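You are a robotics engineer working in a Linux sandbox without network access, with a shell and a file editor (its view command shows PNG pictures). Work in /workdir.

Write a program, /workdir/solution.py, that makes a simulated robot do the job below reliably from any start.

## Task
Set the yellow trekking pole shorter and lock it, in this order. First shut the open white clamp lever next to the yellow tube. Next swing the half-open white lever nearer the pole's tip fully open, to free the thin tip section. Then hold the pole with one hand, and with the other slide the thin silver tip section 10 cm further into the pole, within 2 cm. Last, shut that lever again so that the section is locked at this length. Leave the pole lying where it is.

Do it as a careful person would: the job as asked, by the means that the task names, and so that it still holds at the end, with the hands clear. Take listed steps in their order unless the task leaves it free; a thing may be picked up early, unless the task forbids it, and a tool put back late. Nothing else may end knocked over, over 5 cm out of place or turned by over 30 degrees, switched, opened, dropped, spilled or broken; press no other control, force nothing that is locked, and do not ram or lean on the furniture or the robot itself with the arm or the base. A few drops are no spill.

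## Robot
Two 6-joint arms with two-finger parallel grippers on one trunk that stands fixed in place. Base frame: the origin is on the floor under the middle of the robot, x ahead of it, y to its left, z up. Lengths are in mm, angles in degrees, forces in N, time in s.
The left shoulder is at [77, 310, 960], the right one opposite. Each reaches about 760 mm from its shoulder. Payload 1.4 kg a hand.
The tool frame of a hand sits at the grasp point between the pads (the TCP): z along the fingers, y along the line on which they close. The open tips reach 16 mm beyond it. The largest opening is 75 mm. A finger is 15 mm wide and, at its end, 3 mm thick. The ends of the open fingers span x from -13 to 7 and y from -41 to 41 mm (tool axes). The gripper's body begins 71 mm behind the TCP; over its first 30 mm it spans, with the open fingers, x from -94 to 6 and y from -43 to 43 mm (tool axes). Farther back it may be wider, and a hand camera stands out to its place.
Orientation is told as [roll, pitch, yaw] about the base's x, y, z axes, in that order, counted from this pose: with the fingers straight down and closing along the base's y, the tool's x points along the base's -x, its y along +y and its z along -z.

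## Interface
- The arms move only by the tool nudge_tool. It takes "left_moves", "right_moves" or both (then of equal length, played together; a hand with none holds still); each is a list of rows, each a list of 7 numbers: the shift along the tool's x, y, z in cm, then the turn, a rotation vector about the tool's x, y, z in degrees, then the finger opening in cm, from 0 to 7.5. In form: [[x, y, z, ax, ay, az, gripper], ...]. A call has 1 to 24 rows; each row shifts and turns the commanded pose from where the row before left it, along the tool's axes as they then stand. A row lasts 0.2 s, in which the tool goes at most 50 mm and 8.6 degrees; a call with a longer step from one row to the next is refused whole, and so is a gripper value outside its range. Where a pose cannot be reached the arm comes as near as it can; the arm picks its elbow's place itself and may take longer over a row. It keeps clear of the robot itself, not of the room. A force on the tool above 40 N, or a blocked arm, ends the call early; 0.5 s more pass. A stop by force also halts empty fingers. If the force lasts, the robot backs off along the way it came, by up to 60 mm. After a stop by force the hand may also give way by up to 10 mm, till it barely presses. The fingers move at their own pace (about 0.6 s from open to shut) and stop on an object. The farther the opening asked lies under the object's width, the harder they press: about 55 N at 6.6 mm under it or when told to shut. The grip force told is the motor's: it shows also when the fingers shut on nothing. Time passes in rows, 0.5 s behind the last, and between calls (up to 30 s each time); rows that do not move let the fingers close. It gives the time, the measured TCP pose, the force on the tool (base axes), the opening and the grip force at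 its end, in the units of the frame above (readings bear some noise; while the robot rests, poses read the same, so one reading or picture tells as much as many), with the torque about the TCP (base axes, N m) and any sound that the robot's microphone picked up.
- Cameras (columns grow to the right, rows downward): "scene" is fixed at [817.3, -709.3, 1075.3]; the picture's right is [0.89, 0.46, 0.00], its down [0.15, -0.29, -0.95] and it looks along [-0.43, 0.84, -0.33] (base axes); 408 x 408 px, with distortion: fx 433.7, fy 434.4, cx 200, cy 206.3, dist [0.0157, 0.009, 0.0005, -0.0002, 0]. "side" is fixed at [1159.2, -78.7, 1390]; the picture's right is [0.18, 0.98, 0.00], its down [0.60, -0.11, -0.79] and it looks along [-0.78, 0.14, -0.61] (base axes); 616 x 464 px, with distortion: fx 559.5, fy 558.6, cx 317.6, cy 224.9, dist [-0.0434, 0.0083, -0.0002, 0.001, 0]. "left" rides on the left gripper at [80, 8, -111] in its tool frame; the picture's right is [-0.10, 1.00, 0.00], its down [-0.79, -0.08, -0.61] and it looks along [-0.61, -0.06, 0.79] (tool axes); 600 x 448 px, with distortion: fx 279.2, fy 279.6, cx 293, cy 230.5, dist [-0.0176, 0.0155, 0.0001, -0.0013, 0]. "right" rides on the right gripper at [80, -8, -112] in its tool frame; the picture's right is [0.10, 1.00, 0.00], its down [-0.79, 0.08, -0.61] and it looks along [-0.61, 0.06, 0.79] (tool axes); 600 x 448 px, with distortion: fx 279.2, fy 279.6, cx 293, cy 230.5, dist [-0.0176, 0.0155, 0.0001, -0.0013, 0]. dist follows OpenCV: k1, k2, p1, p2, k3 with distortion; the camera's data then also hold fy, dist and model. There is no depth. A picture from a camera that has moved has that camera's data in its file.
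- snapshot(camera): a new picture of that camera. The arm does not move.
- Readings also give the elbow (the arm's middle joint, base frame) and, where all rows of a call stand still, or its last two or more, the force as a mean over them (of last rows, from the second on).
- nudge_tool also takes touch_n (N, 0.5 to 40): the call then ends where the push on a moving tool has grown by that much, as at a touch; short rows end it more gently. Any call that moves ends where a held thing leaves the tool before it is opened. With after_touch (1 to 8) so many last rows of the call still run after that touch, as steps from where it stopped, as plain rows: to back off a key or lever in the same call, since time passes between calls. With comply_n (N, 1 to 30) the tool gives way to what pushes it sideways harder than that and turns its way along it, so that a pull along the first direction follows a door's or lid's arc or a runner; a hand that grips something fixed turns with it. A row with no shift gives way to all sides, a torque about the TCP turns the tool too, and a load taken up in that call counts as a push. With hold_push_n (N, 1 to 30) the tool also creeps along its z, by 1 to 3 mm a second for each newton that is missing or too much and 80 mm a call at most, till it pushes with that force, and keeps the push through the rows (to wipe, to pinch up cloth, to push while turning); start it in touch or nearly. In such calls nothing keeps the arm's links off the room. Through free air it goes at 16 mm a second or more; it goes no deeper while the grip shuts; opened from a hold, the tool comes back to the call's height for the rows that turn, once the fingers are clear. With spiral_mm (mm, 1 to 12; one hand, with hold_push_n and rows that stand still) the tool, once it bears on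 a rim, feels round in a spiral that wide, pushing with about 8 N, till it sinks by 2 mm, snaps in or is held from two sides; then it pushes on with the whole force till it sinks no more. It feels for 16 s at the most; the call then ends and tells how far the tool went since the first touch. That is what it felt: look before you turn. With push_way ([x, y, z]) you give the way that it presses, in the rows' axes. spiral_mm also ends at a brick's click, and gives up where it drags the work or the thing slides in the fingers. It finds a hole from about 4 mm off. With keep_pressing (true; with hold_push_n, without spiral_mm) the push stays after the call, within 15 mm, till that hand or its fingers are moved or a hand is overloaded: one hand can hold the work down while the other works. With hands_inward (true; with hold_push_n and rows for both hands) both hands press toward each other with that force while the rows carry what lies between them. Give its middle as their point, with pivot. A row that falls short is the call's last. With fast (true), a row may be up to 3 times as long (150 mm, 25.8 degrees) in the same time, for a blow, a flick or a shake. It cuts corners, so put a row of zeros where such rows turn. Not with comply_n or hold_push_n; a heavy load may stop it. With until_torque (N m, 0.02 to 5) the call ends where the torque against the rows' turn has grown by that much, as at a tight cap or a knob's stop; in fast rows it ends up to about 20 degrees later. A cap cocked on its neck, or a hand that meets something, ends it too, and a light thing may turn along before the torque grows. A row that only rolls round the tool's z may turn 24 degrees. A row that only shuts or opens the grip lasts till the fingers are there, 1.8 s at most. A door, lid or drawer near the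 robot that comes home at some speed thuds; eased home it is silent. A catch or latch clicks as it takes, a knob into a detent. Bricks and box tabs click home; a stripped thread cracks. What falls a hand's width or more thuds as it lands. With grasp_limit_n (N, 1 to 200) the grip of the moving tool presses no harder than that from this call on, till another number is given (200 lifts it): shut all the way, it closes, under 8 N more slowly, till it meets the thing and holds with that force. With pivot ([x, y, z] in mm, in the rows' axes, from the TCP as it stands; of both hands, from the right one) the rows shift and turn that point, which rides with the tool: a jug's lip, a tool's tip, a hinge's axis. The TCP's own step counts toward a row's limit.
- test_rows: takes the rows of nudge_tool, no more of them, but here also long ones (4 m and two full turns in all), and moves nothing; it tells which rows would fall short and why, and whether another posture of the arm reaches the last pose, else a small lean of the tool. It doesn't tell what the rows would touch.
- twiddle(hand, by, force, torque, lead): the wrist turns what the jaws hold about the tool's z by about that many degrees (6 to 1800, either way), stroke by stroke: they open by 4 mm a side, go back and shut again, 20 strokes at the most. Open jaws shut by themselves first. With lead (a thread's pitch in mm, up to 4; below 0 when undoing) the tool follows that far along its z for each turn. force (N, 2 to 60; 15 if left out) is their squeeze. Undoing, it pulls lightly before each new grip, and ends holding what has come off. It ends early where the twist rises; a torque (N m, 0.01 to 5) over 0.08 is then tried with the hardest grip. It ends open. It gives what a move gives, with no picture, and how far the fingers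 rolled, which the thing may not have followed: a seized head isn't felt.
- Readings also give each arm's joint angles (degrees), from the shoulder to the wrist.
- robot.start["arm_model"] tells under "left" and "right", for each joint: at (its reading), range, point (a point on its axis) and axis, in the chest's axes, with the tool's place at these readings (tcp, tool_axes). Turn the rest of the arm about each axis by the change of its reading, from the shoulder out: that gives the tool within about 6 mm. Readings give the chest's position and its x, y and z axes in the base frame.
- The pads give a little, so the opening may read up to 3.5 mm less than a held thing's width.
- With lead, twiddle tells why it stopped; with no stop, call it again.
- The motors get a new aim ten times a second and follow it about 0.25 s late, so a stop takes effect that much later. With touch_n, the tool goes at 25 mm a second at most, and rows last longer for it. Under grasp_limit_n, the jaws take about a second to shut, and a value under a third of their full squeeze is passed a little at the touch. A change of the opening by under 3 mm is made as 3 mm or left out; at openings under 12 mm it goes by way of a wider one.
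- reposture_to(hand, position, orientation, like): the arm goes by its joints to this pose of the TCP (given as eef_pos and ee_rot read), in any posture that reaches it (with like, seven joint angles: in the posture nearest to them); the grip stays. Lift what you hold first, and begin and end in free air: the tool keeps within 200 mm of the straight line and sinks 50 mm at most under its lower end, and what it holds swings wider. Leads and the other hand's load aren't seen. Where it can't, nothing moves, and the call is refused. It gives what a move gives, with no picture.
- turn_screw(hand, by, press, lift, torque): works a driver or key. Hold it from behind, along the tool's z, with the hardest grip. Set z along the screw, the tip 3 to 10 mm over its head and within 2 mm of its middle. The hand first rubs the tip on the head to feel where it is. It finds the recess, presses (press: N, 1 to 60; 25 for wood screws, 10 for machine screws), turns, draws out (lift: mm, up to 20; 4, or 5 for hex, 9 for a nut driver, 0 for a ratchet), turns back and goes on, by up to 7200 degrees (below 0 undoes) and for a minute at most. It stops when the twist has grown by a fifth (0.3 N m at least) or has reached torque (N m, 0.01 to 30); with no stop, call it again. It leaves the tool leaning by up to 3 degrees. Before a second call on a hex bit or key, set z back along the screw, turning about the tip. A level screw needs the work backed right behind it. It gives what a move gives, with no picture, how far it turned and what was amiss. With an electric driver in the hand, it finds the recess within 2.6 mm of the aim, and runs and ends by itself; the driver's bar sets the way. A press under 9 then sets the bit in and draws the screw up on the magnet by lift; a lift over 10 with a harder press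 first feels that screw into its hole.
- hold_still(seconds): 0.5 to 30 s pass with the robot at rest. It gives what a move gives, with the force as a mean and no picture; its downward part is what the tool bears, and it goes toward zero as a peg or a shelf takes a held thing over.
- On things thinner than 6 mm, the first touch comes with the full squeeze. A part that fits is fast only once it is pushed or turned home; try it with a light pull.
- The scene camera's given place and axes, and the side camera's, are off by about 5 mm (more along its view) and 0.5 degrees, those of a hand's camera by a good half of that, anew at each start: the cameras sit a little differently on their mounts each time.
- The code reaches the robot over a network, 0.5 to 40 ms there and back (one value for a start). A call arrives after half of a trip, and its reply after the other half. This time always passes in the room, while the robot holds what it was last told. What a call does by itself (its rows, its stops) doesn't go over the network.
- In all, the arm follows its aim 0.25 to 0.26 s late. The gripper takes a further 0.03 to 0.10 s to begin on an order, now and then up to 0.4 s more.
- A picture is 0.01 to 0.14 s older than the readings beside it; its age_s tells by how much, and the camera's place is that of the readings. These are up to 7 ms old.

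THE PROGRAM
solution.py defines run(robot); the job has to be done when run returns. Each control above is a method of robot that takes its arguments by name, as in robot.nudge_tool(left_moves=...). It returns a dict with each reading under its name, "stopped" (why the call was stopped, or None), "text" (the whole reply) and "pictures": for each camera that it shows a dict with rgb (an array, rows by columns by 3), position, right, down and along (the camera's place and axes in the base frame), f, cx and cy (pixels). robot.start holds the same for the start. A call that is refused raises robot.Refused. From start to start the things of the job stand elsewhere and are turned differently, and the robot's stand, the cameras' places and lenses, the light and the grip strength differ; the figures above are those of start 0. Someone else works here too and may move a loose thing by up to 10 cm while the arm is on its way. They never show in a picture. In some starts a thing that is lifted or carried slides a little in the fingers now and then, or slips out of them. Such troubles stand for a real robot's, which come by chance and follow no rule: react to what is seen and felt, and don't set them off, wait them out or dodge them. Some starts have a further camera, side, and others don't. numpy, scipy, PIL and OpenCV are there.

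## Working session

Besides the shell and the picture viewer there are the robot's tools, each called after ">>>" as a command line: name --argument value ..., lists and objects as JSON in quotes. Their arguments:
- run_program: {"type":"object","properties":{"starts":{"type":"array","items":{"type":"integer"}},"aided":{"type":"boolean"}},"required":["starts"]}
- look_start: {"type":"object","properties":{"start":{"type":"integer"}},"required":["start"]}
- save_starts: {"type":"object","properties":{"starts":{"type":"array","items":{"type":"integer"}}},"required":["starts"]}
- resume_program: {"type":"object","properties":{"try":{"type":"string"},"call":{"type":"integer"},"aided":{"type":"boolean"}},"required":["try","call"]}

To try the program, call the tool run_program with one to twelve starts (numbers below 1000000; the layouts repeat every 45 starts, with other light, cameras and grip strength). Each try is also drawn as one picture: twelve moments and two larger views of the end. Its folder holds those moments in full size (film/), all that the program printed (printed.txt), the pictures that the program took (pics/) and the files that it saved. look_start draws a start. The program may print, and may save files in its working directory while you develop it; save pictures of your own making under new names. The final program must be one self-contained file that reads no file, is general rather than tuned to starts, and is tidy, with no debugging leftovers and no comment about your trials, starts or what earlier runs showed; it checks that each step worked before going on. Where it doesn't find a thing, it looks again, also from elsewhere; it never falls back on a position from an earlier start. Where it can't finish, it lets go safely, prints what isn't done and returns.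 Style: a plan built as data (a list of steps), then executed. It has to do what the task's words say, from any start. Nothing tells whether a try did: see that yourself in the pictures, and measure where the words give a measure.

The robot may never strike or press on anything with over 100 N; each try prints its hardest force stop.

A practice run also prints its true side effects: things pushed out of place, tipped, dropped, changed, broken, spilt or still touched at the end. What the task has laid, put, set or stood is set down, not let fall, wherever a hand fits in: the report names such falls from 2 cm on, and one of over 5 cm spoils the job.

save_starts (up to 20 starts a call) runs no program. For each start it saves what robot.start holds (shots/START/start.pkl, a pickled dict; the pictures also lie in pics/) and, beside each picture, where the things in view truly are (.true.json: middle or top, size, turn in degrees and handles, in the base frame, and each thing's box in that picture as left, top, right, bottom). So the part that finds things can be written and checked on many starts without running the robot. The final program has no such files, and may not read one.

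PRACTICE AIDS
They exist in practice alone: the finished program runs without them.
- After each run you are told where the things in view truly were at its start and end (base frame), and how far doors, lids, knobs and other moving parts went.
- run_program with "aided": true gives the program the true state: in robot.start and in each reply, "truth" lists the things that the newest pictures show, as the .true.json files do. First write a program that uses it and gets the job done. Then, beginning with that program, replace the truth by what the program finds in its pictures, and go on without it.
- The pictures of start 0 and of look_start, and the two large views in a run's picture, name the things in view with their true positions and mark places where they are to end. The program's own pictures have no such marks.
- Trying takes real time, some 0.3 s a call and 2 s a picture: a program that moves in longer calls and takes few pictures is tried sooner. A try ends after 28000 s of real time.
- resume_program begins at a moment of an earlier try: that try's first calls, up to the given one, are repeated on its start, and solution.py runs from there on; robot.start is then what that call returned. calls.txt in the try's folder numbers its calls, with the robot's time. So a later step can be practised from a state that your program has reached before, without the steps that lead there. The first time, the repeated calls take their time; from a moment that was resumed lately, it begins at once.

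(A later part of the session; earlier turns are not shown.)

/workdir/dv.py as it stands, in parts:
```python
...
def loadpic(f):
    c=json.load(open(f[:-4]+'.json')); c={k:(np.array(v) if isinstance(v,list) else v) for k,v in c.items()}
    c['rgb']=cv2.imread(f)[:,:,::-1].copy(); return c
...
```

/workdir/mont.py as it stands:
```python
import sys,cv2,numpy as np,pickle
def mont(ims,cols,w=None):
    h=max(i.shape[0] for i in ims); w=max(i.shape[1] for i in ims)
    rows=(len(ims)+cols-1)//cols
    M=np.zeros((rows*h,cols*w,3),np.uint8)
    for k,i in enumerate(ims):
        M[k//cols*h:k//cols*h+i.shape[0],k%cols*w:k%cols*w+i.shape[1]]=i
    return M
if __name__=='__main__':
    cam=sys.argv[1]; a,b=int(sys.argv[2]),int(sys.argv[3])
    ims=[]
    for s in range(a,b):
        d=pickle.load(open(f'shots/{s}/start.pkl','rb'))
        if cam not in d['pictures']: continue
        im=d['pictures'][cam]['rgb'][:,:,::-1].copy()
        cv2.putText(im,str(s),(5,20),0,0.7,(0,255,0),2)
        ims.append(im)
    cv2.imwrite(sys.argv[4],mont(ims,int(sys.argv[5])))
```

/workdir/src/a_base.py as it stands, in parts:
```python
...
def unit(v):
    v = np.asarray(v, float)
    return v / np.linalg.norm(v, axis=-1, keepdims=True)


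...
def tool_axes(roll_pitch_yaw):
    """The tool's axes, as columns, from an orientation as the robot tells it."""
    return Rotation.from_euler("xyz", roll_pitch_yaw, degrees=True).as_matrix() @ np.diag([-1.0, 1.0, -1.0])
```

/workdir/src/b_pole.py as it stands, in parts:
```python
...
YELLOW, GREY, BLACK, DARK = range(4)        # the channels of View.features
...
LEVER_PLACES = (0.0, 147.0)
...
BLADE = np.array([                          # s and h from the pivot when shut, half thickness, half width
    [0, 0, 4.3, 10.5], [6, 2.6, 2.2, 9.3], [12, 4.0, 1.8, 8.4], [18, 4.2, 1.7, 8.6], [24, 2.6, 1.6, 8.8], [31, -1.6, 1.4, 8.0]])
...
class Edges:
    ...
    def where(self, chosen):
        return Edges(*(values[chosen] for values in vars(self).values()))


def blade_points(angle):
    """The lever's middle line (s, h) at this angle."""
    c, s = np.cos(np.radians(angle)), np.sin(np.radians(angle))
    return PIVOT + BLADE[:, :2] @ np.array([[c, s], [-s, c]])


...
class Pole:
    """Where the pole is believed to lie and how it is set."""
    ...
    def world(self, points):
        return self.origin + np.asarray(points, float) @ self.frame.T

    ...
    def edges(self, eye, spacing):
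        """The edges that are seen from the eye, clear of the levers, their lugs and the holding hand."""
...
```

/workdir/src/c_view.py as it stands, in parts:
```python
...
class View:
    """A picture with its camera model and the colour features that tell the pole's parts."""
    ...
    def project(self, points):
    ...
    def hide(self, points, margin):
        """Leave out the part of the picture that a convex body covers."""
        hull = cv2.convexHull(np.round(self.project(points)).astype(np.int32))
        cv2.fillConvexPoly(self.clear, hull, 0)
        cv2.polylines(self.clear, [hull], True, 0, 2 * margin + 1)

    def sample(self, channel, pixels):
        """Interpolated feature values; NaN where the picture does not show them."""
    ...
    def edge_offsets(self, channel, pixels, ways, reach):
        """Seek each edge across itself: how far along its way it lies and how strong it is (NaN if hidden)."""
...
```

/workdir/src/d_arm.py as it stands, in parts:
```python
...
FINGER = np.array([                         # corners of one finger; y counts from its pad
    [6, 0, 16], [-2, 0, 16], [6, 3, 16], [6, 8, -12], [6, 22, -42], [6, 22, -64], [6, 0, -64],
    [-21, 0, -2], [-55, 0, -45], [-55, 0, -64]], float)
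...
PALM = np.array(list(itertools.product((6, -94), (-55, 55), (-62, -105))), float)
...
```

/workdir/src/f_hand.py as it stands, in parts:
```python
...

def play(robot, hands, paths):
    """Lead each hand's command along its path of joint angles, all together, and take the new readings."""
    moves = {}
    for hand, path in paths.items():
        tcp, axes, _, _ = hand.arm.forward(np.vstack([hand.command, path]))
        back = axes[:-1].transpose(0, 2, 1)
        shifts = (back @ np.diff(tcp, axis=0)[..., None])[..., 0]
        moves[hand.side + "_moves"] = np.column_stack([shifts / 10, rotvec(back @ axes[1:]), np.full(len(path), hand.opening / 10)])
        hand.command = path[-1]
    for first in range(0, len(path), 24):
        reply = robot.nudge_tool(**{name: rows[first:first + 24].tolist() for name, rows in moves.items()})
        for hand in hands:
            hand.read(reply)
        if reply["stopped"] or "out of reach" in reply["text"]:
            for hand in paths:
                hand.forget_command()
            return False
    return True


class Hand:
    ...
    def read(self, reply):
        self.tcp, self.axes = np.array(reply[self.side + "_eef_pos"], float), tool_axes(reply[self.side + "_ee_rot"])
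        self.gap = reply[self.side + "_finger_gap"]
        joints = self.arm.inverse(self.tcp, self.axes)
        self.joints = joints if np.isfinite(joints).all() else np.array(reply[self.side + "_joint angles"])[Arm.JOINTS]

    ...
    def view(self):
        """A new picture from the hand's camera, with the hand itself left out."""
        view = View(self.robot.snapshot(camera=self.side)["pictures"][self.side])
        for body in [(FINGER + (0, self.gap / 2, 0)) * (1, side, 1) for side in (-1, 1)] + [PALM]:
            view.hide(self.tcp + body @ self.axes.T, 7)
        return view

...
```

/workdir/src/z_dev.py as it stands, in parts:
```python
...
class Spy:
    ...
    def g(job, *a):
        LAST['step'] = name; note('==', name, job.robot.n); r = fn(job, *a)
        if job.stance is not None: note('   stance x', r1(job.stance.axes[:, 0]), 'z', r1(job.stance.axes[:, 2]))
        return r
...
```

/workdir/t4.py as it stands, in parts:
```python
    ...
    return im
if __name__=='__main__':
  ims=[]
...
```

>>> run_program --starts '[10]' --aided true

```text
start 10: the program ran to its end; ended at 115 s after 87 calls; force stops 2, the hardest at 40 N; side effects: pole is still touched; picture: runs/012_start10/film.png
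truly, at the start (base frame, mm): pole eight upper lever middle [373.0, 9.0, 742.0], turned to 110.0 degrees (shut 0.0, open 110.0); pole eight lower lever middle [346.0, -136.0, 742.0], turned to 60.0 degrees (shut 0.0, open 110.0); number eight trekking pole middle [443.0, 227.0, 729.0], turned -103.0 degrees; pole eight lower section middle [350.0, -176.0, 721.0], slid to 200.0 (shut 0.0, open 330.0); wrist strap middle [493.0, 430.0, 727.0]; pole eight upper thumb nut middle [376.0, 8.0, 712.0], turned to 360.0 degrees (shut 0.0, open 540.0); pole eight middle section middle [399.0, 34.0, 722.0], slid to 100.0 (shut 0.0, open 340.0); wrist strap middle [582.0, -360.0, 724.0]; spares drawer middle [412.0, -325.0, 593.0], slid to 0.0 (shut 0.0, open 300.0); wrist strap middle [637.0, -204.0, 715.0]
truly, at the end (base frame, mm): pole eight upper lever middle [384.0, 5.0, 735.0], turned to -0.0 degrees (shut 0.0, open 110.0); pole eight lower lever middle [355.0, -139.0, 735.0], turned to -0.0 degrees (shut 0.0, open 110.0); number eight trekking pole middle [434.0, 228.0, 729.0], turned -101.0 degrees; pole eight lower section middle [374.0, -81.0, 722.0], slid to 100.6 (shut 0.0, open 330.0); pole eight lower thumb nut middle [346.0, -137.0, 711.0], turned to 360.0 degrees (shut 0.0, open 540.0); tool drawer middle [412.0, 212.0, 593.0], slid to 0.0 (shut 0.0, open 300.0); pole eight upper thumb nut middle [375.0, 7.0, 712.0], turned to 360.0 degrees (shut 0.0, open 540.0); pole eight middle section middle [397.0, 33.0, 722.0], slid to 100.0 (shut 0.0, open 340.0); wrist strap middle [477.0, 433.0, 727.0]; wrist strap middle [643.0, 21.0, 715.0]; wrist strap middle [637.0, -204.0, 715.0]; wrist strap middle [582.0, -360.0, 724.0]; wrist strap middle [664.0, -62.0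, 716.0]; wrist strap middle [676.0, -136.0, 716.0]; wrist strap middle [674.0, -295.0, 716.0]; wrist strap middle [731.0, -18.0, 730.0]
truly, parts that move: pole eight upper lever turns from 0 (shut) to 110 (open) degrees: 110 at the start, -0 to 110 on the way, -0 at the end; pole eight lower lever turns from 0 (shut) to 110 (open) degrees: 60 at the start, -0 to 110 on the way, -0 at the end; pole eight lower section slides from 0 (shut) to 330 (open) mm: 200 at the start, 100.6 to 200 on the way, 100.6 at the end; pole eight upper thumb nut turns from 0 (shut) to 540 (open) degrees: 360 at the start, 360 to 360 on the way, 360 at the end; pole eight middle section slides from 0 (shut) to 340 (open) mm: 100 at the start, 100 to 100 on the way, 100 at the end; spares drawer slides from 0 (shut) to 300 (open) mm: 0 at the start, 0 to 0 on the way, 0 at the end; tool drawer slides from 0 (shut) to 300 (open) mm: 0 at the start, 0 to 0 on the way, 0 at the end; pole eight lower thumb nut turns from 0 (shut) to 540 (open) degrees: 360 at the start, 360 to 360 on the way, 360 at the end
                                             ~~^^^^^^^^^
  File "solution.py", line 864, in shut_lever
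    self.see_lever(lever)
    ~~~~~~~~~~~~~~^^^^^^^
  File "solution.py", line 830, in see_lever
    view, pole = worker.look()
    ^^^^^^^^^^
TypeError: cannot unpack non-iterable NoneType object
```

```bash
cd /workdir && cut -c1-170 runs/012_start10/log.txt | head -120
```

```text
== hold the pole 0
6 l LOOK m=56 sh=0.99 ch -7.7 -3.9 -24.9 -1.4 -0.8 sd 15.3 19.3 18.6 3.3 3.3 skew -0.1 -1.1 1.2 [110 60 200 100] 
  7 l to -220.0 0.0 45.0 push 0 0 0 | at -220.6 -0.6 43.2 | F -0.0 1.3 3.0 | o -0.8 -10.3 140.9 | dq -0.2 0.4 0.8 -0.5 0.1 -0.5
8 l LOOK m=43 sh=0.85 ch -4.4 2.5 -2.8 0.1 0.0 sd 7.5 7.5 13.6 1.0 2.9 skew 0.2 -0.9 1.1 [110 60 200 100] 
  9 l fingers 45 -> 45.1
  10 l to -220.0 0.0 13.0 push 0 0 0 | at -220.3 -2.9 13.0 | F -0.0 -3.2 2.6 | o -1.0 -10.2 140.8 | dq -0.1 0.7 -0.3 -0.3 -0.2 -0.3
11 l LOOK m=37 sh=0.86 ch 0.0 1.7 1.1 0.0 -0.1 sd 5.2 4.4 10.7 0.8 2.7 skew 0.8 -1.0 1.1 [110 60 200 100] 
  12 l to -220.0 0.0 7.0 push 0 0 0 | at -219.1 -4.5 10.7 | F 0.5 -4.5 4.7 | o -1.0 -10.2 140.8 | dq 0.2 1.5 -0.8 -0.7 0.3 0.3
  13 l to -220.0 0.0 7.0 push 0 0 0 | at -219.0 -4.0 10.4 | F -0.4 -5.6 6.3 | o -1.1 -10.1 140.8 | dq 0.2 1.9 -0.8 -2.8 0.5 0.4
  14 l to -220.0 0.0 7.0 push 0 0 0 | at -219.2 -3.7 10.0 | F 0.1 -7.7 7.9 | o -1.1 -10.1 140.8 | dq 0.2 1.9 0.1 -5.0 0.6 0.5
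  15 l to -220.0 0.0 7.0 push 0 0 0 | at -219.3 -3.5 10.0 | F -0.8 -0.3 12.0 | o -1.1 -10.1 140.8 | dq 0.2 2.0 1.0 -6.9 0.7 0.6
  16 l to -220.0 0.0 7.0 push 0 0 0 | at -219.4 -3.6 9.8 | F -0.9 -3.1 14.1 | o -1.1 -10.1 140.8 | dq 0.2 2.5 0.8 -7.8 0.7 0.7
  17 l fingers 0 -> 17.6
  18 l to -219.4 -7.7 9.8 push 0 0 -18.0 | at -220.8 -9.3 8.3 | F 0.4 -5.9 29.7 | o -1.2 -10.1 140.8 | dq 0.2 7.3 2.5 -9.1 4.8 1.0
== shut the upper lever 18
  19 r to 0.0 -10.0 105.0 push 0 0 0 | at -1.7 -9.2 105.6 | F -4.2 2.7 1.8 | o -220.7 -9.3 8.3 | dq -0.3 0.5 0.4 -0.3 0.3 -0.2
20 r LOOK m=69 sh=0.86 ch 8.1 -6.5 -13.4 -4.2 2.8 sd 15.9 16.1 14.6 3.3 3.3 skew 0.4 2.5 3.6 [110 60 200 100] 
   LEVER 0 110.00 -6.00 0.57 [110 60 200 100]
  21 r to 0.0 2.0 70.0 push 0 0 0 | at 1.6 1.1 71.6 | F 3.9 -4.3 1.9 | o -220.7 -9.3 8.3 | dq -0.4 1.3 -0.6 0.1 0.3 -0.0
22 r LOOK m=63 sh=0.86 ch 1.7 4.6 -1.2 -0.3 0.2 sd 3.1 3.5 3.9 0.9 1.5 skew 1.6 2.6 3.9 [110 60 200 100] 
   LEVER 0 105.00 -0.45 0.63 [110 60 200 100]
  23 r fingers 6.0 -> 5.0
  24 r to 0.0 -53.0 60.0 push 0 0 0 | at -0.6 -51.0 58.1 | F -3.9 3.2 -0.7 | o -220.6 -9.3 8.3 | dq -0.1 -0.7 0.5 -0.5 -0.5 -0.1
  25 r to 0.0 -53.0 31.0 push 0 0 0 | at 1.1 -53.2 32.2 | F -0.8 0.8 1.5 | o -220.6 -9.3 8.3 | dq -0.1 1.1 -0.4 0.1 -0.6 -0.3
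  26 r to 0.0 0.0 31.0 push 0 1 0 | at 2.0 -11.3 33.5 | F 6.9 -9.6 2.1 | o -220.6 -9.2 8.2 | dq -1.1 1.0 -0.9 -2.2 2.1 -0.4
  27 r to 0.0 3.0 18.0 push 0 0 -6 | at 2.0 -6.2 25.9 | F -2.7 0.8 10.0 | o -220.6 -9.2 8.2 | dq -0.5 3.8 0.2 -3.3 2.5 -0.1
  28 r to -1.4 9.4 18.0 push 0 0 -12 | at 2.1 -4.4 22.4 | F 2.8 -6.0 14.9 | o -220.7 -9.1 8.2 | dq -0.7 4.8 1.2 -5.5 4.1 -0.0
  29 r to -2.9 14.6 18.0 push 0 0 -18 | at 2.6 -4.2 21.7 | F 0.1 -1.9 20.8 | o -220.7 -9.1 8.1 | dq -1.1 6.6 1.8 -7.6 5.2 -0.1
  30 r to 2.6 -4.2 46.7 push 0 0 0 | at 2.6 -6.3 44.9 | F -5.1 5.0 -0.7 | o -220.6 -9.3 8.3 | dq 0.2 -0.5 -0.3 0.6 0.5 0.3
  31 r to 0.0 2.0 70.0 push 0 0 0 | at 1.6 -2.1 66.1 | F -0.3 -0.4 -2.5 | o -220.6 -9.3 8.3 | dq -0.3 -0.6 -1.1 0.4 0.4 -0.4
  32 r fingers 75.0 -> 74.5
33 r LOOK m=46 sh=0.87 ch 0.3 0.1 -0.1 -0.2 0.4 sd 1.8 1.9 2.1 0.7 1.0 skew 1.6 2.9 4.0 [-0 60 200 100] 
   LEVER 0 5.00 1.36 0.64 [-0 60 200 100]
  34 r to 0.0 -10.0 105.0 push 0 0 0 | at -0.7 -6.3 106.2 | F 6.8 -4.7 -1.4 | o -220.5 -9.3 8.3 | dq 0.2 -0.9 -0.2 0.2 0.4 0.4
   stance x -0.0 -1.0 0.0 z 0.0 0.0 -1.0
== open the lower lever 34
  35 r to 147.0 -10.0 105.0 push 0 0 0 | at 146.2 -10.5 106.9 | F -4.8 4.6 -1.0 | o -220.5 -9.3 8.3 | dq -0.2 -0.0 -0.4 0.2 0.4 -0.2
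36 r LOOK m=59 sh=0.77 ch -8.3 -0.9 4.1 0.3 -1.3 sd 5.6 7.3 7.1 1.2 1.3 skew 1.6 1.6 3.7 [-0 60 200 100] 
   LEVER 1 15.00 -1.64 0.40 [-0 60 200 100]
  37 r to 147.0 2.0 70.0 push 0 0 0 | at 145.8 2.0 69.2 | F 0.2 -0.9 0.6 | o -220.5 -9.3 8.3 | dq -0.5 0.8 -0.5 -0.1 -0.4 -0.7
38 r LOOK m=34 sh=0.90 ch 2.8 -0.6 5.5 0.2 -1.1 sd 2.7 3.5 3.4 0.7 0.9 skew 2.0 0.3 3.4 [-0 60 200 100] 
   LEVER 1 25.00 1.40 0.47 [-0 60 200 100]
  39 r fingers 6.0 -> 5.3
  40 r to 147.0 24.0 60.0 push 0 0 0 | at 148.9 25.5 59.8 | F 2.1 -3.8 0.9 | o -220.5 -9.3 8.3 | dq -0.2 0.6 -0.2 -0.3 -0.3 -0.2
  41 r to 147.0 24.0 25.0 push 0 0 0 | at 146.5 24.5 26.7 | F 1.5 1.1 2.2 | o -220.5 -9.3 8.3 | dq 0.1 0.6 0.7 -0.9 -0.1 0.2
  42 r to 147.0 4.0 25.0 push 0 0 0 | at 146.2 7.6 24.5 | F -3.1 4.7 -1.2 | o -220.5 -9.3 8.3 | dq 0.3 -0.4 0.4 0.2 -0.2 0.5
  43 r to 147.0 -10.0 30.0 push 0 0 0 | at 146.1 -6.9 28.2 | F -1.6 3.6 -2.1 | o -220.4 -9.2 8.3 | dq 0.2 -0.8 0.8 -0.1 -0.4 0.5
  44 r to 147.0 -28.0 32.0 push 0 0 0 | at 147.3 -16.5 28.6 | F -1.9 5.6 -3.0 | o -220.4 -9.2 8.3 | dq 0.8 -0.6 0.4 1.6 -1.3 0.8
  45 r to 147.0 -8.0 36.0 push 0 0 0 | at 149.9 -7.7 32.8 | F 3.6 -4.7 0.9 | o -220.4 -9.2 8.3 | dq -0.0 0.2 0.1 -0.0 -0.7 -0.1
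  46 r to 147.0 2.0 70.0 push 0 0 0 | at 148.5 2.3 66.1 | F -0.5 0.4 -2.4 | o -220.4 -9.2 8.3 | dq -0.1 -1.2 0.3 -0.1 -0.6 -0.4
  47 r fingers 75.0 -> 75.0
48 r LOOK m=51 sh=0.86 ch -0.8 -1.1 1.5 0.3 -0.7 sd 1.7 2.3 2.3 0.6 0.8 skew 2.0 -0.1 3.2 [-0 110 200 100] 
   LEVER 1 105.00 -2.02 0.55 [-0 110 200 100]
  49 r to 147.0 -10.0 105.0 push 0 0 0 | at 146.6 -9.6 105.2 | F -2.8 4.3 -1.8 | o -220.4 -9.2 8.3 | dq 0.4 -0.9 0.3 0.5 -0.2 0.2
   stance x -0.0 -1.0 0.0 z 0.0 0.0 -1.0
== slide the tip section in 49
  50 r to 240.0 0.0 115.0 push 0 0 0 | at 238.0 -0.4 117.4 | F -1.7 1.9 0.2 | o -220.4 -9.2 8.3 | dq -0.2 -0.8 0.8 -0.7 0.3 -0.3
51 r LOOK m=46 sh=0.81 ch 5.9 -2.9 -4.5 0.2 -0.6 sd 13.8 21.1 19.6 3.8 3.8 skew 2.4 -0.5 3.0 [-0 110 200 100] 
  52 r to 340.0 0.0 85.0 push 0 0 0 | at 338.3 -2.0 85.7 | F -0.9 3.0 -1.3 | o -220.4 -9.2 8.3 | dq -0.8 -0.3 0.3 -0.5 0.0 -1.2
53 r LOOK m=33 sh=0.97 ch 0.5 1.8 0.3 0.2 0.1 sd 5.5 7.9 7.5 1.0 1.5 skew 3.2 -0.5 3.2 [-0 110 200 100] 
  54 r fingers 45 -> 45.1
  55 r to 340.0 0.0 30.0 push 0 0 0 | at 342.8 -3.3 28.2 | F 0.6 -2.5 1.4 | o -220.4 -9.2 8.3 | dq -0.4 0.7 -0.2 -0.4 -0.4 -0.4
  56 r to 340.0 0.0 30.0 push 0 0 0 | at 339.4 1.3 29.5 | F -0.8 -0.1 -1.6 | o -220.3 -9.2 8.3 | dq -0.0 -0.5 -0.4 -0.3 -0.1 -0.1
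57 r LOOK m=22 sh=0.87 ch -0.2 1.9 -0.3 -0.2 0.0 sd 5.4 6.5 6.7 0.8 1.5 skew 3.6 -0.5 3.3 [-0 110 200 100] 
  !! 58 stopped in row 2 (right hand): the force on the tool passed its limit at 40 N (the readings are from after the stop); the commanded pose is now the measured one c
  58 r to 340.0 0.0 5.0 push 0 0 0 | at 340.4 0.1 9.1 | F 0.3 -0.1 0.6 | o -217.9 -16.1 11.2 | dq 0.0 0.0 0.0 0.0 0.0 0.0
  59 r to 340.0 0.0 5.0 push 0 0 0 | at 340.3 1.3 8.6 | F -0.6 -0.4 7.1 | o -218.1 -15.9 11.2 | dq 0.1 1.4 0.1 -0.9 -0.1 -0.0
  60 r to 340.0 0.0 5.0 push 0 0 0 | at 340.1 1.3 8.5 | F -0.2 -1.4 11.0 | o -218.0 -15.8 11.2 | dq 0.3 2.2 0.2 -1.5 -0.2 0.0
  61 r to 340.0 0.0 5.0 push 0 0 0 | at 340.2 1.2 8.4 | F -1.1 -4.6 15.4 | o -218.0 -15.6 11.2 | dq 0.1 2.7 0.5 -2.3 -0.7 -0.3
  62 r to 340.0 0.0 5.0 push 0 0 0 | at 340.5 1.2 8.4 | F -2.1 0.4 18.1 | o -218.0 -15.6 11.2 | dq -0.3 3.3 0.8 -3.0 -1.3 -0.7
  !! 63 stopped in row 1 (right hand): the force on the tool passed its limit at 40 N (the readings are from after the stop); the commanded pose is now the measured one c
  63 r fingers 0 -> 19.0
  64 r to 310.0 -0.3 9.2 push 0 0 0 | at 317.6 -3.1 9.2 | F 4.6 -2.7 2.4 | o -218.1 -16.1 11.4 | dq 0.8 0.5 -0.6 -0.2 -1.3 0.8
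  65 r to 275.0 -0.3 9.2 push 0 0 0 | at 286.6 -4.4 9.4 | F 5.7 -2.9 2.9 | o -218.2 -16.0 11.4 | dq 1.0 0.5 -0.8 -0.7 -1.6 1.1
  66 r to 250.0 -0.3 9.2 push 0 0 0 | at 261.9 -5.3 9.5 | F 5.6 -3.5 3.9 | o -218.3 -15.7 11.4 | dq 0.8 0.6 -0.9 -0.9 -1.7 0.8
  67 r to 227.7 -0.3 9.2 push 0 0 0 | at 241.0 -5.7 9.9 | F 6.1 -1.4 3.3 | o -218.5 -15.7 11.5 | dq 0.8 0.5 -0.8 -1.4 -1.8 0.8
  68 r to 241.0 -5.7 9.9 push 0 0 0 | at 242.8 -5.1 9.7 | F -3.2 2.3 -1.9 | o -218.5 -15.7 11.5 | dq -0.3 -0.9 0.5 -0.6 -1.0 -0.4
  69 r fingers 45 -> 45.4
  70 r to 240.0 0.0 115.0 push 0 0 0 | at 243.9 0.3 113.6 | F 0.3 -0.1 -3.8 | o -218.5 -15.7 11.5 | dq 0.4 -0.3 -1.1 1.0 -0.4 0.1
  71 r fingers 75.0 -> 75.0
72 r LOOK m=58 sh=0.78 ch -1.4 -9.8 -1.2 0.7 0.2 sd 7.2 7.7 8.3 1.1 1.8 skew 5.4 -0.4 3.2 [-0 110 101 100] 
   stance x 1.0 0.0 0.0 z 0.0 0.0 -1.0
== shut the lower lever 72
  73 r to 147.0 -10.0 105.0 push 0 0 0 | at 145.4 -10.7 105.9 | F -1.4 1.9 0.1 | o -218.5 -15.8 11.5 | dq 0.4 0.7 -0.6 0.6 -0.3 0.5
74 r LOOK m=75 sh=0.83 ch -3.1 1.2 6.7 0.2 -1.2 sd 14.3 16.8 15.4 3.8 4.0 skew 5.1 -1.4 3.0 [-0 110 101 100] 
   LEVER 1 105.00 -2.39 0.54 [-0 110 101 100]
  75 r to 143.9 1.6 70.0 push 0 0 0 | at 142.0 1.7 70.5 | F -1.8 2.0 1.1 | o -218.5 -15.8 11.5 | dq -0.0 0.8 -0.1 0.1 -0.2 -0.2
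76 r LOOK m=76 sh=0.86 ch -0.7 0.2 0.4 -0.1 -0.0 sd 2.5 3.8 3.1 0.8 1.4 skew 5.1 -1.3 3.2 [-0 110 101 100] 
   LEVER 1 105.00 -5.10 0.50 [-0 110 101 100]
  77 r fingers 6.0 -> 6.2
  78 r to 147.0 -53.0 60.0 push 0 0 0 | at 145.9 -52.8 60.1 | F -2.8 6.1 -2.2 | o -218.5 -15.8 11.5 | dq 0.2 -0.5 0.1 0.2 -0.1 0.2
  79 r to 147.0 -53.0 31.0 push 0 0 0 | at 147.3 -54.7 29.4 | F 0.1 1.2 1.5 | o -218.5 -15.8 11.5 | dq -0.1 0.4 0.0 0.1 -0.1 0.1
  80 r to 147.0 0.0 31.0 push 0 1 0 | at 148.9 -0.3 33.9 | F 2.3 -6.0 1.9 | o -218.3 -15.0 11.5 | dq -0.2 0.7 -0.7 -1.1 0.9 -0.3
  81 r to 147.0 3.0 18.0 push 0 0 -6 | at 148.5 4.3 24.2 | F -0.9 0.3 10.5 | o -218.3 -15.0 11.4 | dq -0.2 2.8 0.6 -2.6 0.9 -0.3
  82 r to 146.0 2.1 18.0 push 0 0 -12 | at 148.2 4.8 21.2 | F -1.0 0.5 15.1 | o -218.3 -14.9 11.4 | dq 0.1 3.5 1.5 -4.3 1.7 0.1
  83 r to 145.2 0.8 18.0 push 0 0 -18 | at 148.4 4.7 20.7 | F 1.1 -0.7 21.6 | o -218.3 -14.8 11.4 | dq 0.3 4.7 2.2 -6.2 2.5 0.1
  84 r to 148.4 4.7 45.7 push 0 0 0 | at 148.9 5.2 44.6 | F -0.3 0.1 -3.2 | o -218.3 -14.9 11.4 | dq -0.2 -1.0 -0.4 0.8 -0.2 -0.3
  85 r to 143.9 1.6 70.0 push 0 0 0 | at 145.6 2.0 69.4 | F -0.2 1.1 -3.1 | o -218.3 -14.9 11.5 | dq 0.2 -0.8 -0.6 0.8 -0.2 0.4
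  86 r fingers 75.0 -> 74.5
87 r LOOK m=9 sh=0.31 ch -0.6 2.2 0.3 -0.1 -0.3 sd 1.5 2.1 2.1 0.6 1.0 skew 5.1 -1.3 3.2 [-0 -0 101 100] FAIL
Traceback (most recent call last):
  File "solution.py", line 984, in run
    try: _run(Spy(robot))
         ~~~~^^^^^^^^^^^^
  File "solution.py", line 934, in run
    action(job, *arguments)
    ~~~~~~^^^^^^^^^^^^^^^^^
  File "solution.py", line 977, in g
    LAST['step'] = name; note('==', name, job.robot.n); r = fn(job, *a)
                                                            ~~^^^^^^^^^
  File "solution.py", line 864, in shut_lever
    self.see_lever(lever)
    ~~~~~~~~~~~~~~^^^^^^^
  File "solution.py", line 830, in see_lever
    view, pole = worker.look()
    ^^^^^^^^^^
TypeError: cannot unpack non-iterable NoneType object
```

```bash
cd /workdir && cat > rp.py <<'EOF'
import sys,time,warnings
from dv import *
for f in ('a_base','b_pole','c_view','d_arm'): exec(open(f'/workdir/src/{f}.py').read())
FIELDS=set(Pole.__dataclass_fields__)
def mkpole(d): return Pole(**{k:v for k,v in d.items() if k in FIELDS})
def rundir(r): return glob.glob(f'/workdir/runs/{r}*')[0] if not os.path.isdir(r) else r
def looks(r):
    d=rundir(r); L=pickle.load(open(d+'/looks.pkl','rb'))
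    for l in L: l['dir']=d
    return L
def load(l):
    c=loadpic(f"{l['dir']}/pics/{l['n']:03d}_{l['side']}.png"); v=View(c)
    for body in [(FINGER + (0, l['gap'] / 2, 0)) * (1, side, 1) for side in (-1, 1)] + [PALM]: v.hide(l['tcp'] + body @ l['axes'].T, 7)
    return c,v
def draw(c,v,p,sc=2,mask=True):
    im=cv2.resize(c['rgb'][:,:,::-1],None,fx=sc,fy=sc,interpolation=cv2.INTER_CUBIC)
    if mask: cv2.drawContours(im,[(k*sc).astype(np.int32) for k in cv2.findContours(1-v.clear,cv2.RETR_LIST,cv2.CHAIN_APPROX_SIMPLE)[0]],-1,(255,0,0),1)
    e=p.edges(v.eye,5.0)
    for q in v.project(p.world(e.points)): cv2.circle(im,tuple(np.round(q*sc+(sc-1)/2).astype(int)),1,(0,0,255),-1)
    for t,a in zip(LEVER_PLACES,p.levers):
        for side in (-1,1):
            q=v.project(p.world(np.column_stack([t+side*BLADE[:,3],blade_points(a)])))
            cv2.polylines(im,[np.round(q*sc+(sc-1)/2).astype(np.int32)],False,(0,200,0),1)
    return im
def label(im,t): cv2.putText(im,t,(5,18),0,0.6,(0,255,0),2); return im
if __name__=='__main__':
    ims=[]
    for a in sys.argv[1:]:
        r,ns=a.split(':')
        for l in looks(r):
            if str(l['n']) in ns.split(','):
                c,v=load(l); ims.append(label(draw(c,v,mkpole(l['fit']),1.5)[:510,100:800].copy(),f"{r} {l['n']}"))
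    cv2.imwrite('/workdir/v/m1.png',mont(ims,min(3,len(ims))))
EOF
python rp.py 012:6,11,38,53,57,87
```

```text
Traceback (most recent call last):
  File "/workdir/rp.py", line 32, in <module>
    c,v=load(l); ims.append(label(draw(c,v,mkpole(l['fit']),1.5)[:510,100:800].copy(),f"{r} {l['n']}"))
        ~~~~^^^
  File "/workdir/rp.py", line 12, in load
    c=loadpic(f"{l['dir']}/pics/{l['n']:03d}_{l['side']}.png"); v=View(c)
  File "/workdir/dv.py", line 6, in loadpic
    c=json.load(open(f[:-4]+'.json')); c={k:(np.array(v) if isinstance(v,list) else v) for k,v in c.items()}
                ~~~~^^^^^^^^^^^^^^^^
FileNotFoundError: [Errno 2] No such file or directory: '/workdir/runs/012_start10/pics/006_left.json'
```

View /workdir/v/m1.png

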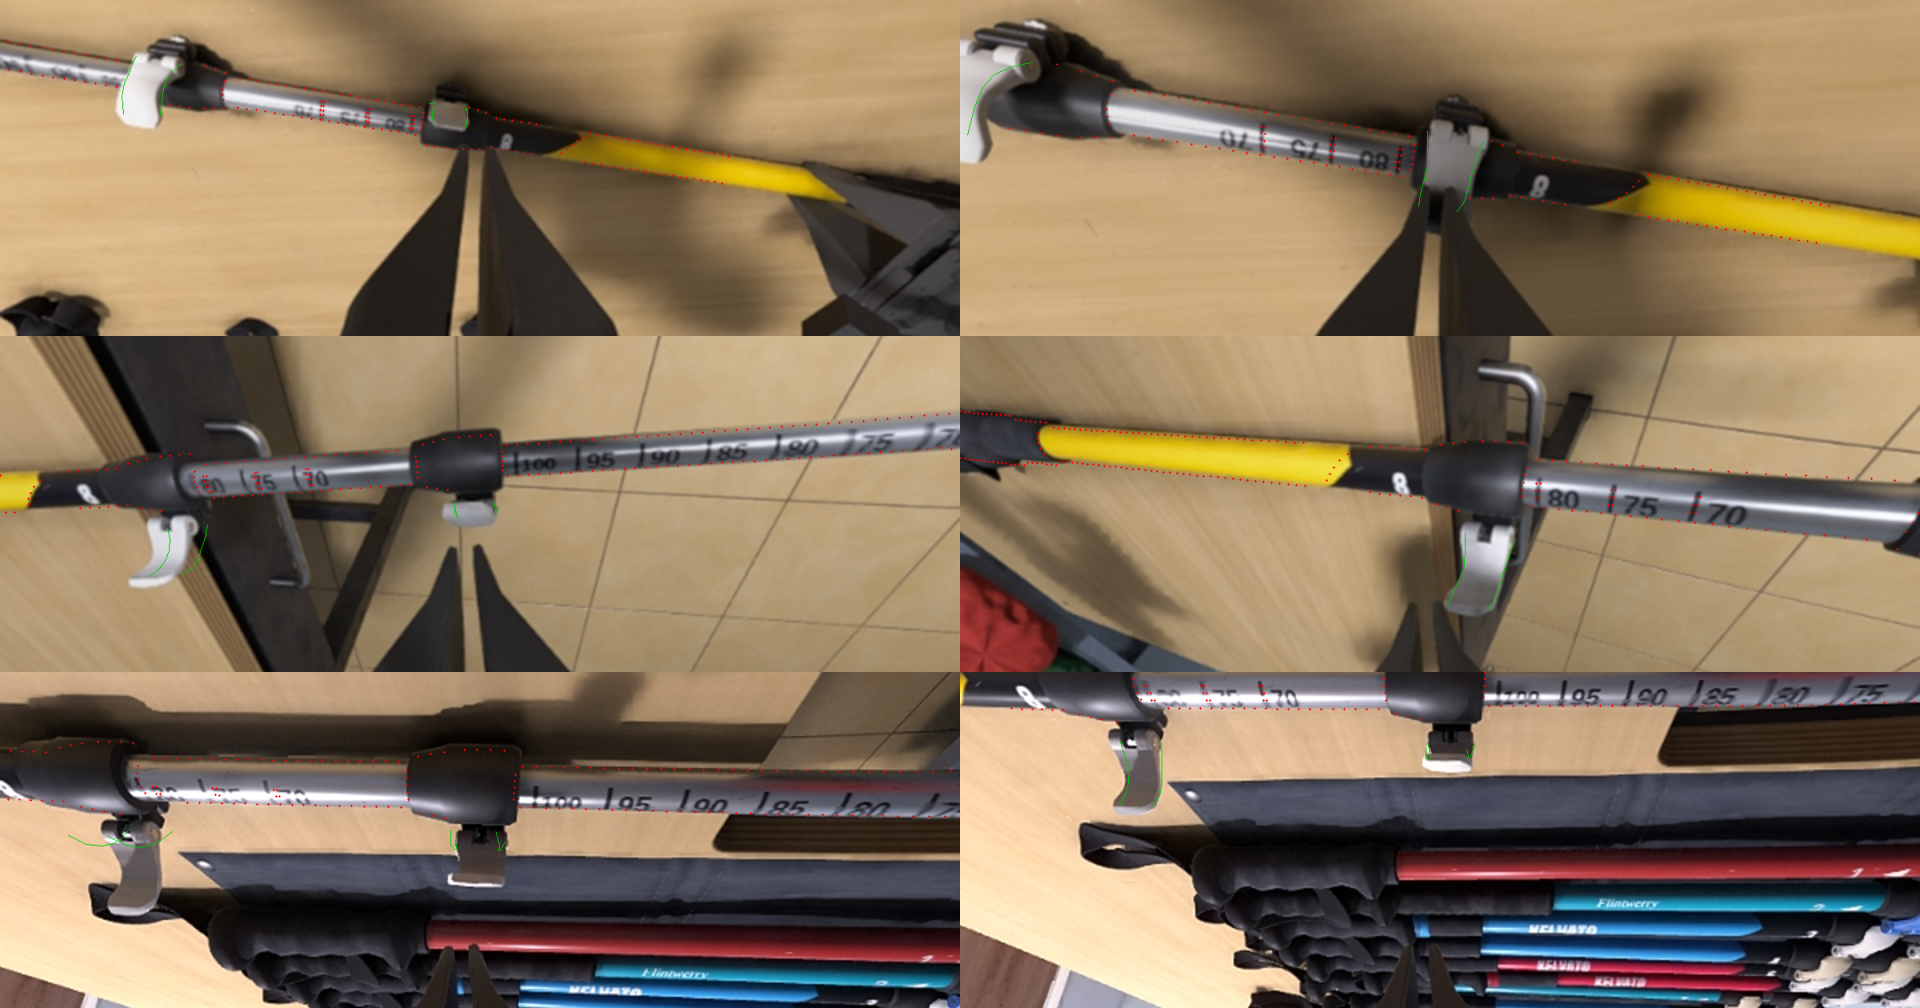

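```bash
cd /workdir && ls runs/012_start10/pics | grep png | tr '\n' ' '; head -12 runs/012_start10/calls.txt | cut -c1-150; sed -n 56,66p runs/012_start10/calls.txt | cut -c1-200; du -sh runs/012_start10
```

```text
000_left.png 000_right.png 000_scene.png 000_side.png 001_scene.png 002_side.png 003_left.png 004_right.png 007_left.png 009_left.png 013_left.png 023_right.png 026_right.png 039_right.png 043_right.png 045_right.png 057_right.png 061_right.png 064_right.png 068_right.png 086_right.png 089_right.png 091_right.png 104_right.png 1 0.1 s snapshot
2 0.1 s snapshot
3 0.1 s snapshot
4 0.2 s snapshot
5 14.4 s nudge_tool
6 14.4 s snapshot
7 16.7 s nudge_tool
8 16.7 s snapshot
9 18.9 s nudge_tool
10 20.0 s nudge_tool
11 20.1 s snapshot
12 21.6 s nudge_tool
56 78.1 s nudge_tool
57 78.2 s snapshot
58 80.0 s nudge_tool
59 80.7 s nudge_tool
60 81.5 s nudge_tool
61 82.2 s nudge_tool
62 82.9 s nudge_tool
63 83.8 s nudge_tool
64 85.1 s nudge_tool
65 86.5 s nudge_tool
66 87.6 s nudge_tool
11M	runs/012_start10
```

```bash
cd /workdir && python - <<'EOF'
s=open('rp.py').read()
s=s.replace("""    for l in L: l['dir']=d
""","""    calls=[int(x.split()[0]) for x in open(d+'/calls.txt') if 'snapshot' in x]
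    pics=[f for f in sorted(glob.glob(d+'/pics/*.png')) if not os.path.basename(f).startswith('000')]
    m=dict(zip(calls,pics))
    for l in L: l['dir']=d; l['file']=m[l['n']]
""").replace("""loadpic(f"{l['dir']}/pics/{l['n']:03d}_{l['side']}.png")""","loadpic(l['file'])")
open('rp.py','w').write(s)
EOF
python rp.py 012:6,11,38,53,57,87
```

```text
(no output)
```

View /workdir/v/m1.png

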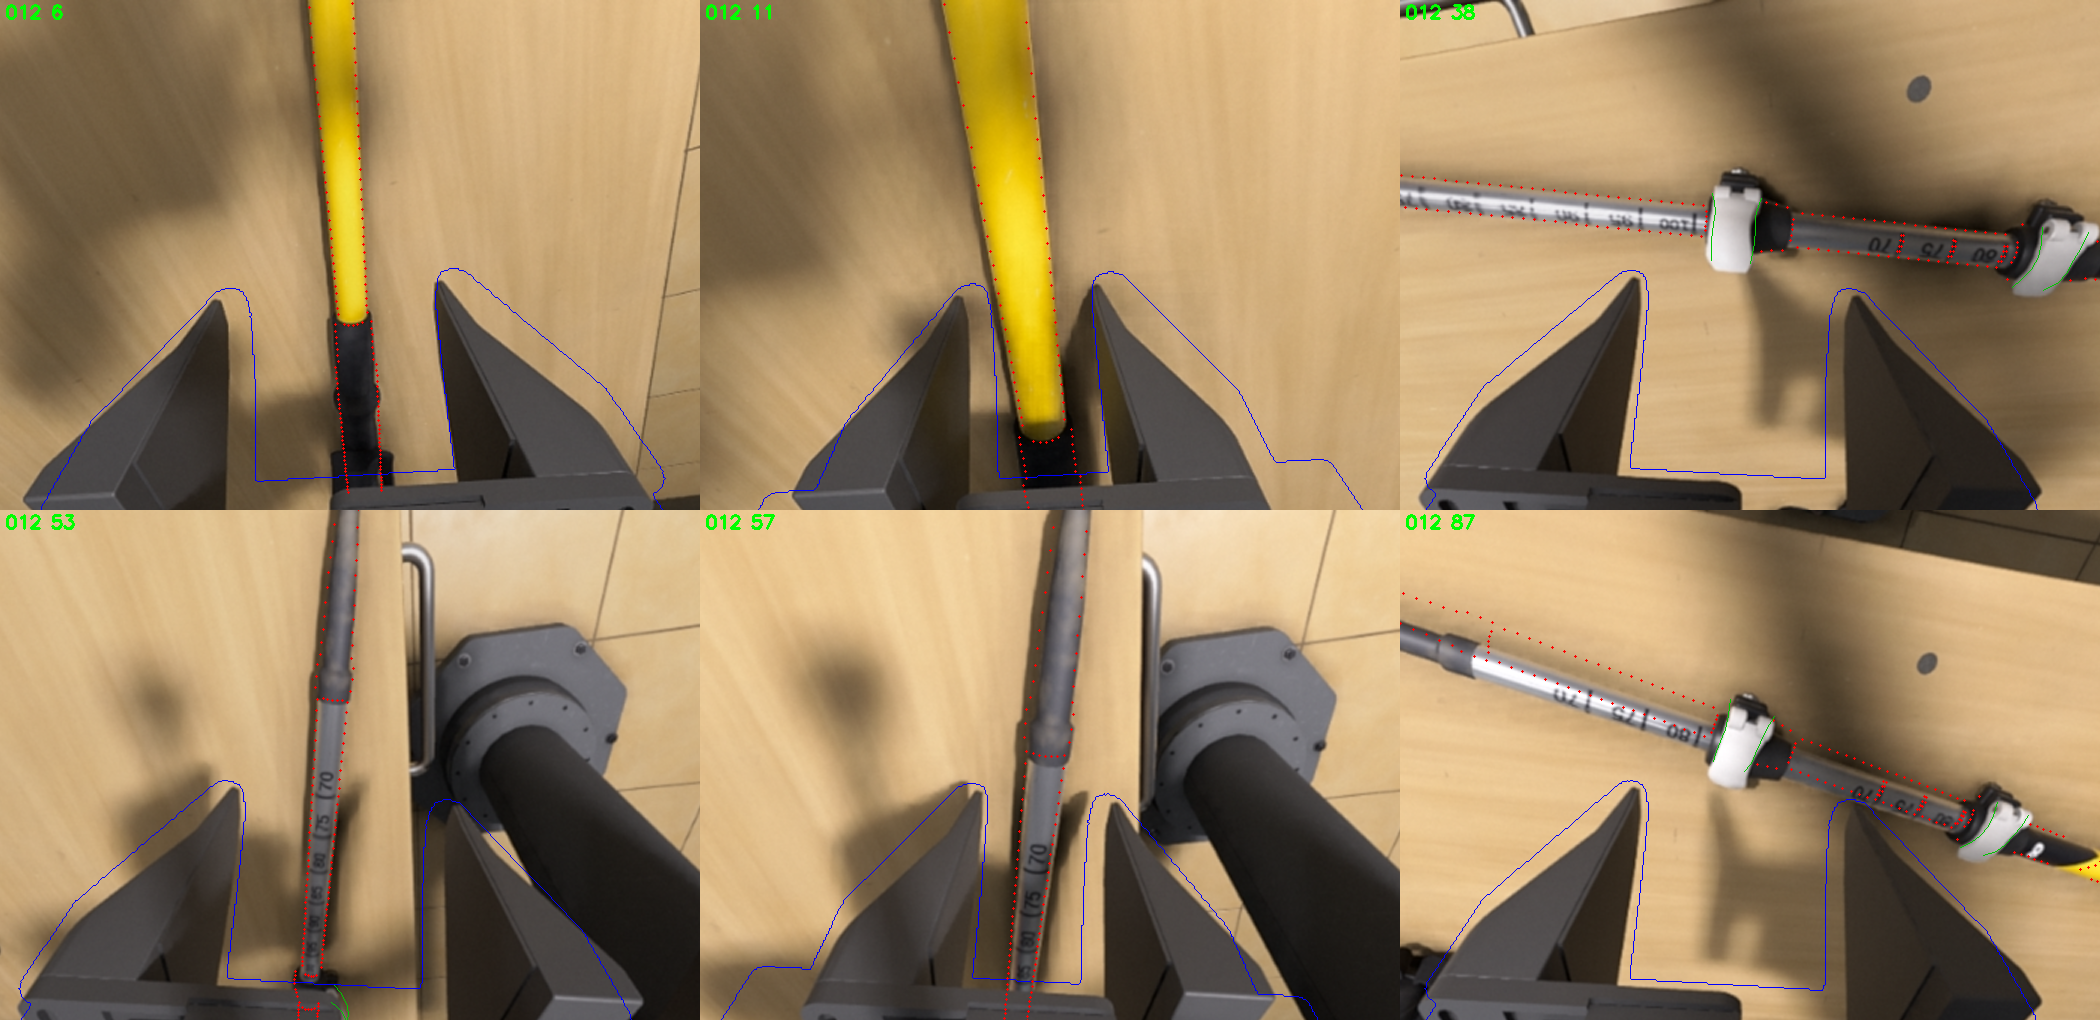

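```bash
cd /workdir && python - <<'EOF'
s=open('src/d_arm.py').read()
s=s.replace("PALM =","""FINGER_OUTLINE = np.array([                 # one finger as the hand's camera sees it, from the outer side round the tip
    [6, 18, -34], [6, 8, -11], [6, 5.5, 2], [6, 2.8, 16], [6, 0.3, 16], [-21, 0, -2], [-45, 0, -32]], float)
PALM =""")
open('src/d_arm.py','w').write(s)
s=open('src/f_hand.py').read()
s=s.replace('''def play(robot''','''def camera_offset(view, tcp, axes, gap):
    """By how much a hand's camera sits off its given place, from where its fingers appear, and the share of them found."""
    points, inward = [], []
    for side in (-1, 1):
        corners = tcp + (FINGER_OUTLINE + (0, gap / 2, 0)) * (1, side, 1) @ axes.T
        for start, end in zip(corners, corners[1:]):
            points += [start + share * (end - start) for share in (np.arange(6) + 0.5) / 6]
            run = view.project(end) - view.project(start)
            inward += [side * unit([run[1], -run[0]])] * 6
    points, inward = np.array(points), np.array(inward)
    channel = np.full(len(points), BLACK)
    options = np.array(list(itertools.product(np.arange(-9, 9.1, 1.5), repeat=3)))
    pixels = view.project(points - (options @ axes.T)[:, None])
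    contrast = np.tanh(view.sample(channel, pixels + 2.5 * inward) - view.sample(channel, pixels - 2.5 * inward))
    offset = options[np.argmax(np.nan_to_num(contrast).sum(1) - 0.5 * (options ** 2).sum(1) / 4 ** 2)]
    for reach in (3, 2.5, 2):
        pixels = view.project(points - (np.vstack([offset, offset + np.eye(3)]) @ axes.T)[:, None])
        miss, strength = view.edge_offsets(channel, pixels[0], inward, reach)
        jacobian = ((pixels[1:] - pixels[0]) * inward).sum(-1).T
        weight = np.nan_to_num(strength) / (1 + miss ** 2)
        offset = offset + np.linalg.solve(jacobian.T @ (weight[:, None] * jacobian) + np.eye(3) / 16, jacobian.T @ (weight * miss) - offset / 16)
    camera_offset.miss = np.where(strength > 0.7, miss, np.nan)
    return offset, weight.mean()


def play(robot''')
open('src/f_hand.py','w').write(s)
EOF
cat > t11.py <<'EOF'
from rp import *
exec(open('src/f_hand.py').read())
np.set_printoptions(suppress=True,linewidth=200,precision=1)
ims=[]
for h in ('left','right'):
    O=[];M=[];Q=[]
    for s in range(45):
        d=start(s); c=d['pictures'][h]; v=View(c); tcp=np.array(d[h+'_eef_pos']); ax=tool_axes(d[h+'_ee_rot'])
        o,q=camera_offset(v,tcp,ax,75.0); O.append(o);Q.append(q);M.append(camera_offset.miss)
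        if s in (4,10,20):
            sc=4; im=cv2.resize(c['rgb'][170:310,170:450,::-1],None,fx=sc/1.7,fy=sc/1.7,interpolation=cv2.INTER_CUBIC); sc/=1.7
            for side in (-1,1):
                P=v.project(tcp+((FINGER_OUTLINE+(0,37.5,0))*(1,side,1)-o)@ax.T)-(170,170)
                cv2.polylines(im,[np.round(P*sc+(sc-1)/2).astype(np.int32)],False,(0,0,255),1)
            ims.append(label(im,f'{h} {s} {q:.2f}'))
    O=np.array(O);Q=np.array(Q);M=np.array(M); g=Q>0.5
    print(h,'n',g.sum(),'mean',O[g].mean(0),'sd',O[g].std(0),'Q',np.sort(Q)[::5].round(2)*10)
    print(np.nanmedian(M[g],0).reshape(2,-1))
cv2.imwrite('v/m1.png',mont(ims,3))
EOF
python t11.py 2>&1 | grep -v Warn
```

```text
left n 34 mean [ 0.4 -0.1 -0.1] sd [2.2 2.4 2.1] Q [3.8 4.6 5.  5.6 5.8 6.2 6.5 6.7 7.2]
[[ 0.7  0.5  0.3  0.3  0.  -0.   0.   0.2  0.2  0.2  0.1  0.1  0.1 -0.  -0.  -0.1 -0.   0.  -0.  -0.3 -0.4 -0.2 -0.   0.1 -0.8 -2.  -2.  -1.1 -0.4  0.6  1.5  1.5  2.   2.   2.2  2. ]
 [ 0.5  0.3  0.2  0.1  0.  -0.   0.1  0.2  0.2  0.1  0.1  0.1  0.  -0.  -0.  -0.1 -0.1 -0.1 -0.2 -0.4 -0.5 -0.4 -0.3 -0.1 -0.5 -1.5 -1.4 -0.7 -0.2  0.6  1.4  1.9  2.   2.5  2.5  2.5]]
right n 44 mean [ 0.6 -0.4  1.7] sd [2.2 1.7 2.1] Q [3.8 5.7 6.1 6.6 6.8 6.9 7.  7.1 7.4]
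[[ 0.7  0.5  0.4  0.3  0.2  0.1  0.1  0.2  0.2  0.1  0.1  0.   0.  -0.  -0.2 -0.2 -0.2 -0.2 -0.1 -0.3 -0.3 -0.2 -0.   0.1 -0.1 -1.3 -1.  -0.4  0.3  1.   1.5  2.   2.3  2.5  2.5  2.5]
 [ 0.4  0.4  0.2  0.1  0.  -0.   0.   0.2  0.2  0.1  0.1  0.1  0.  -0.  -0.  -0.1 -0.1 -0.2 -0.2 -0.5 -0.5 -0.5 -0.3 -0.2 -1.  -2.5 -2.  -1.5 -0.7  0.3  1.   1.4  1.5  2.   2.   2.5]]
```

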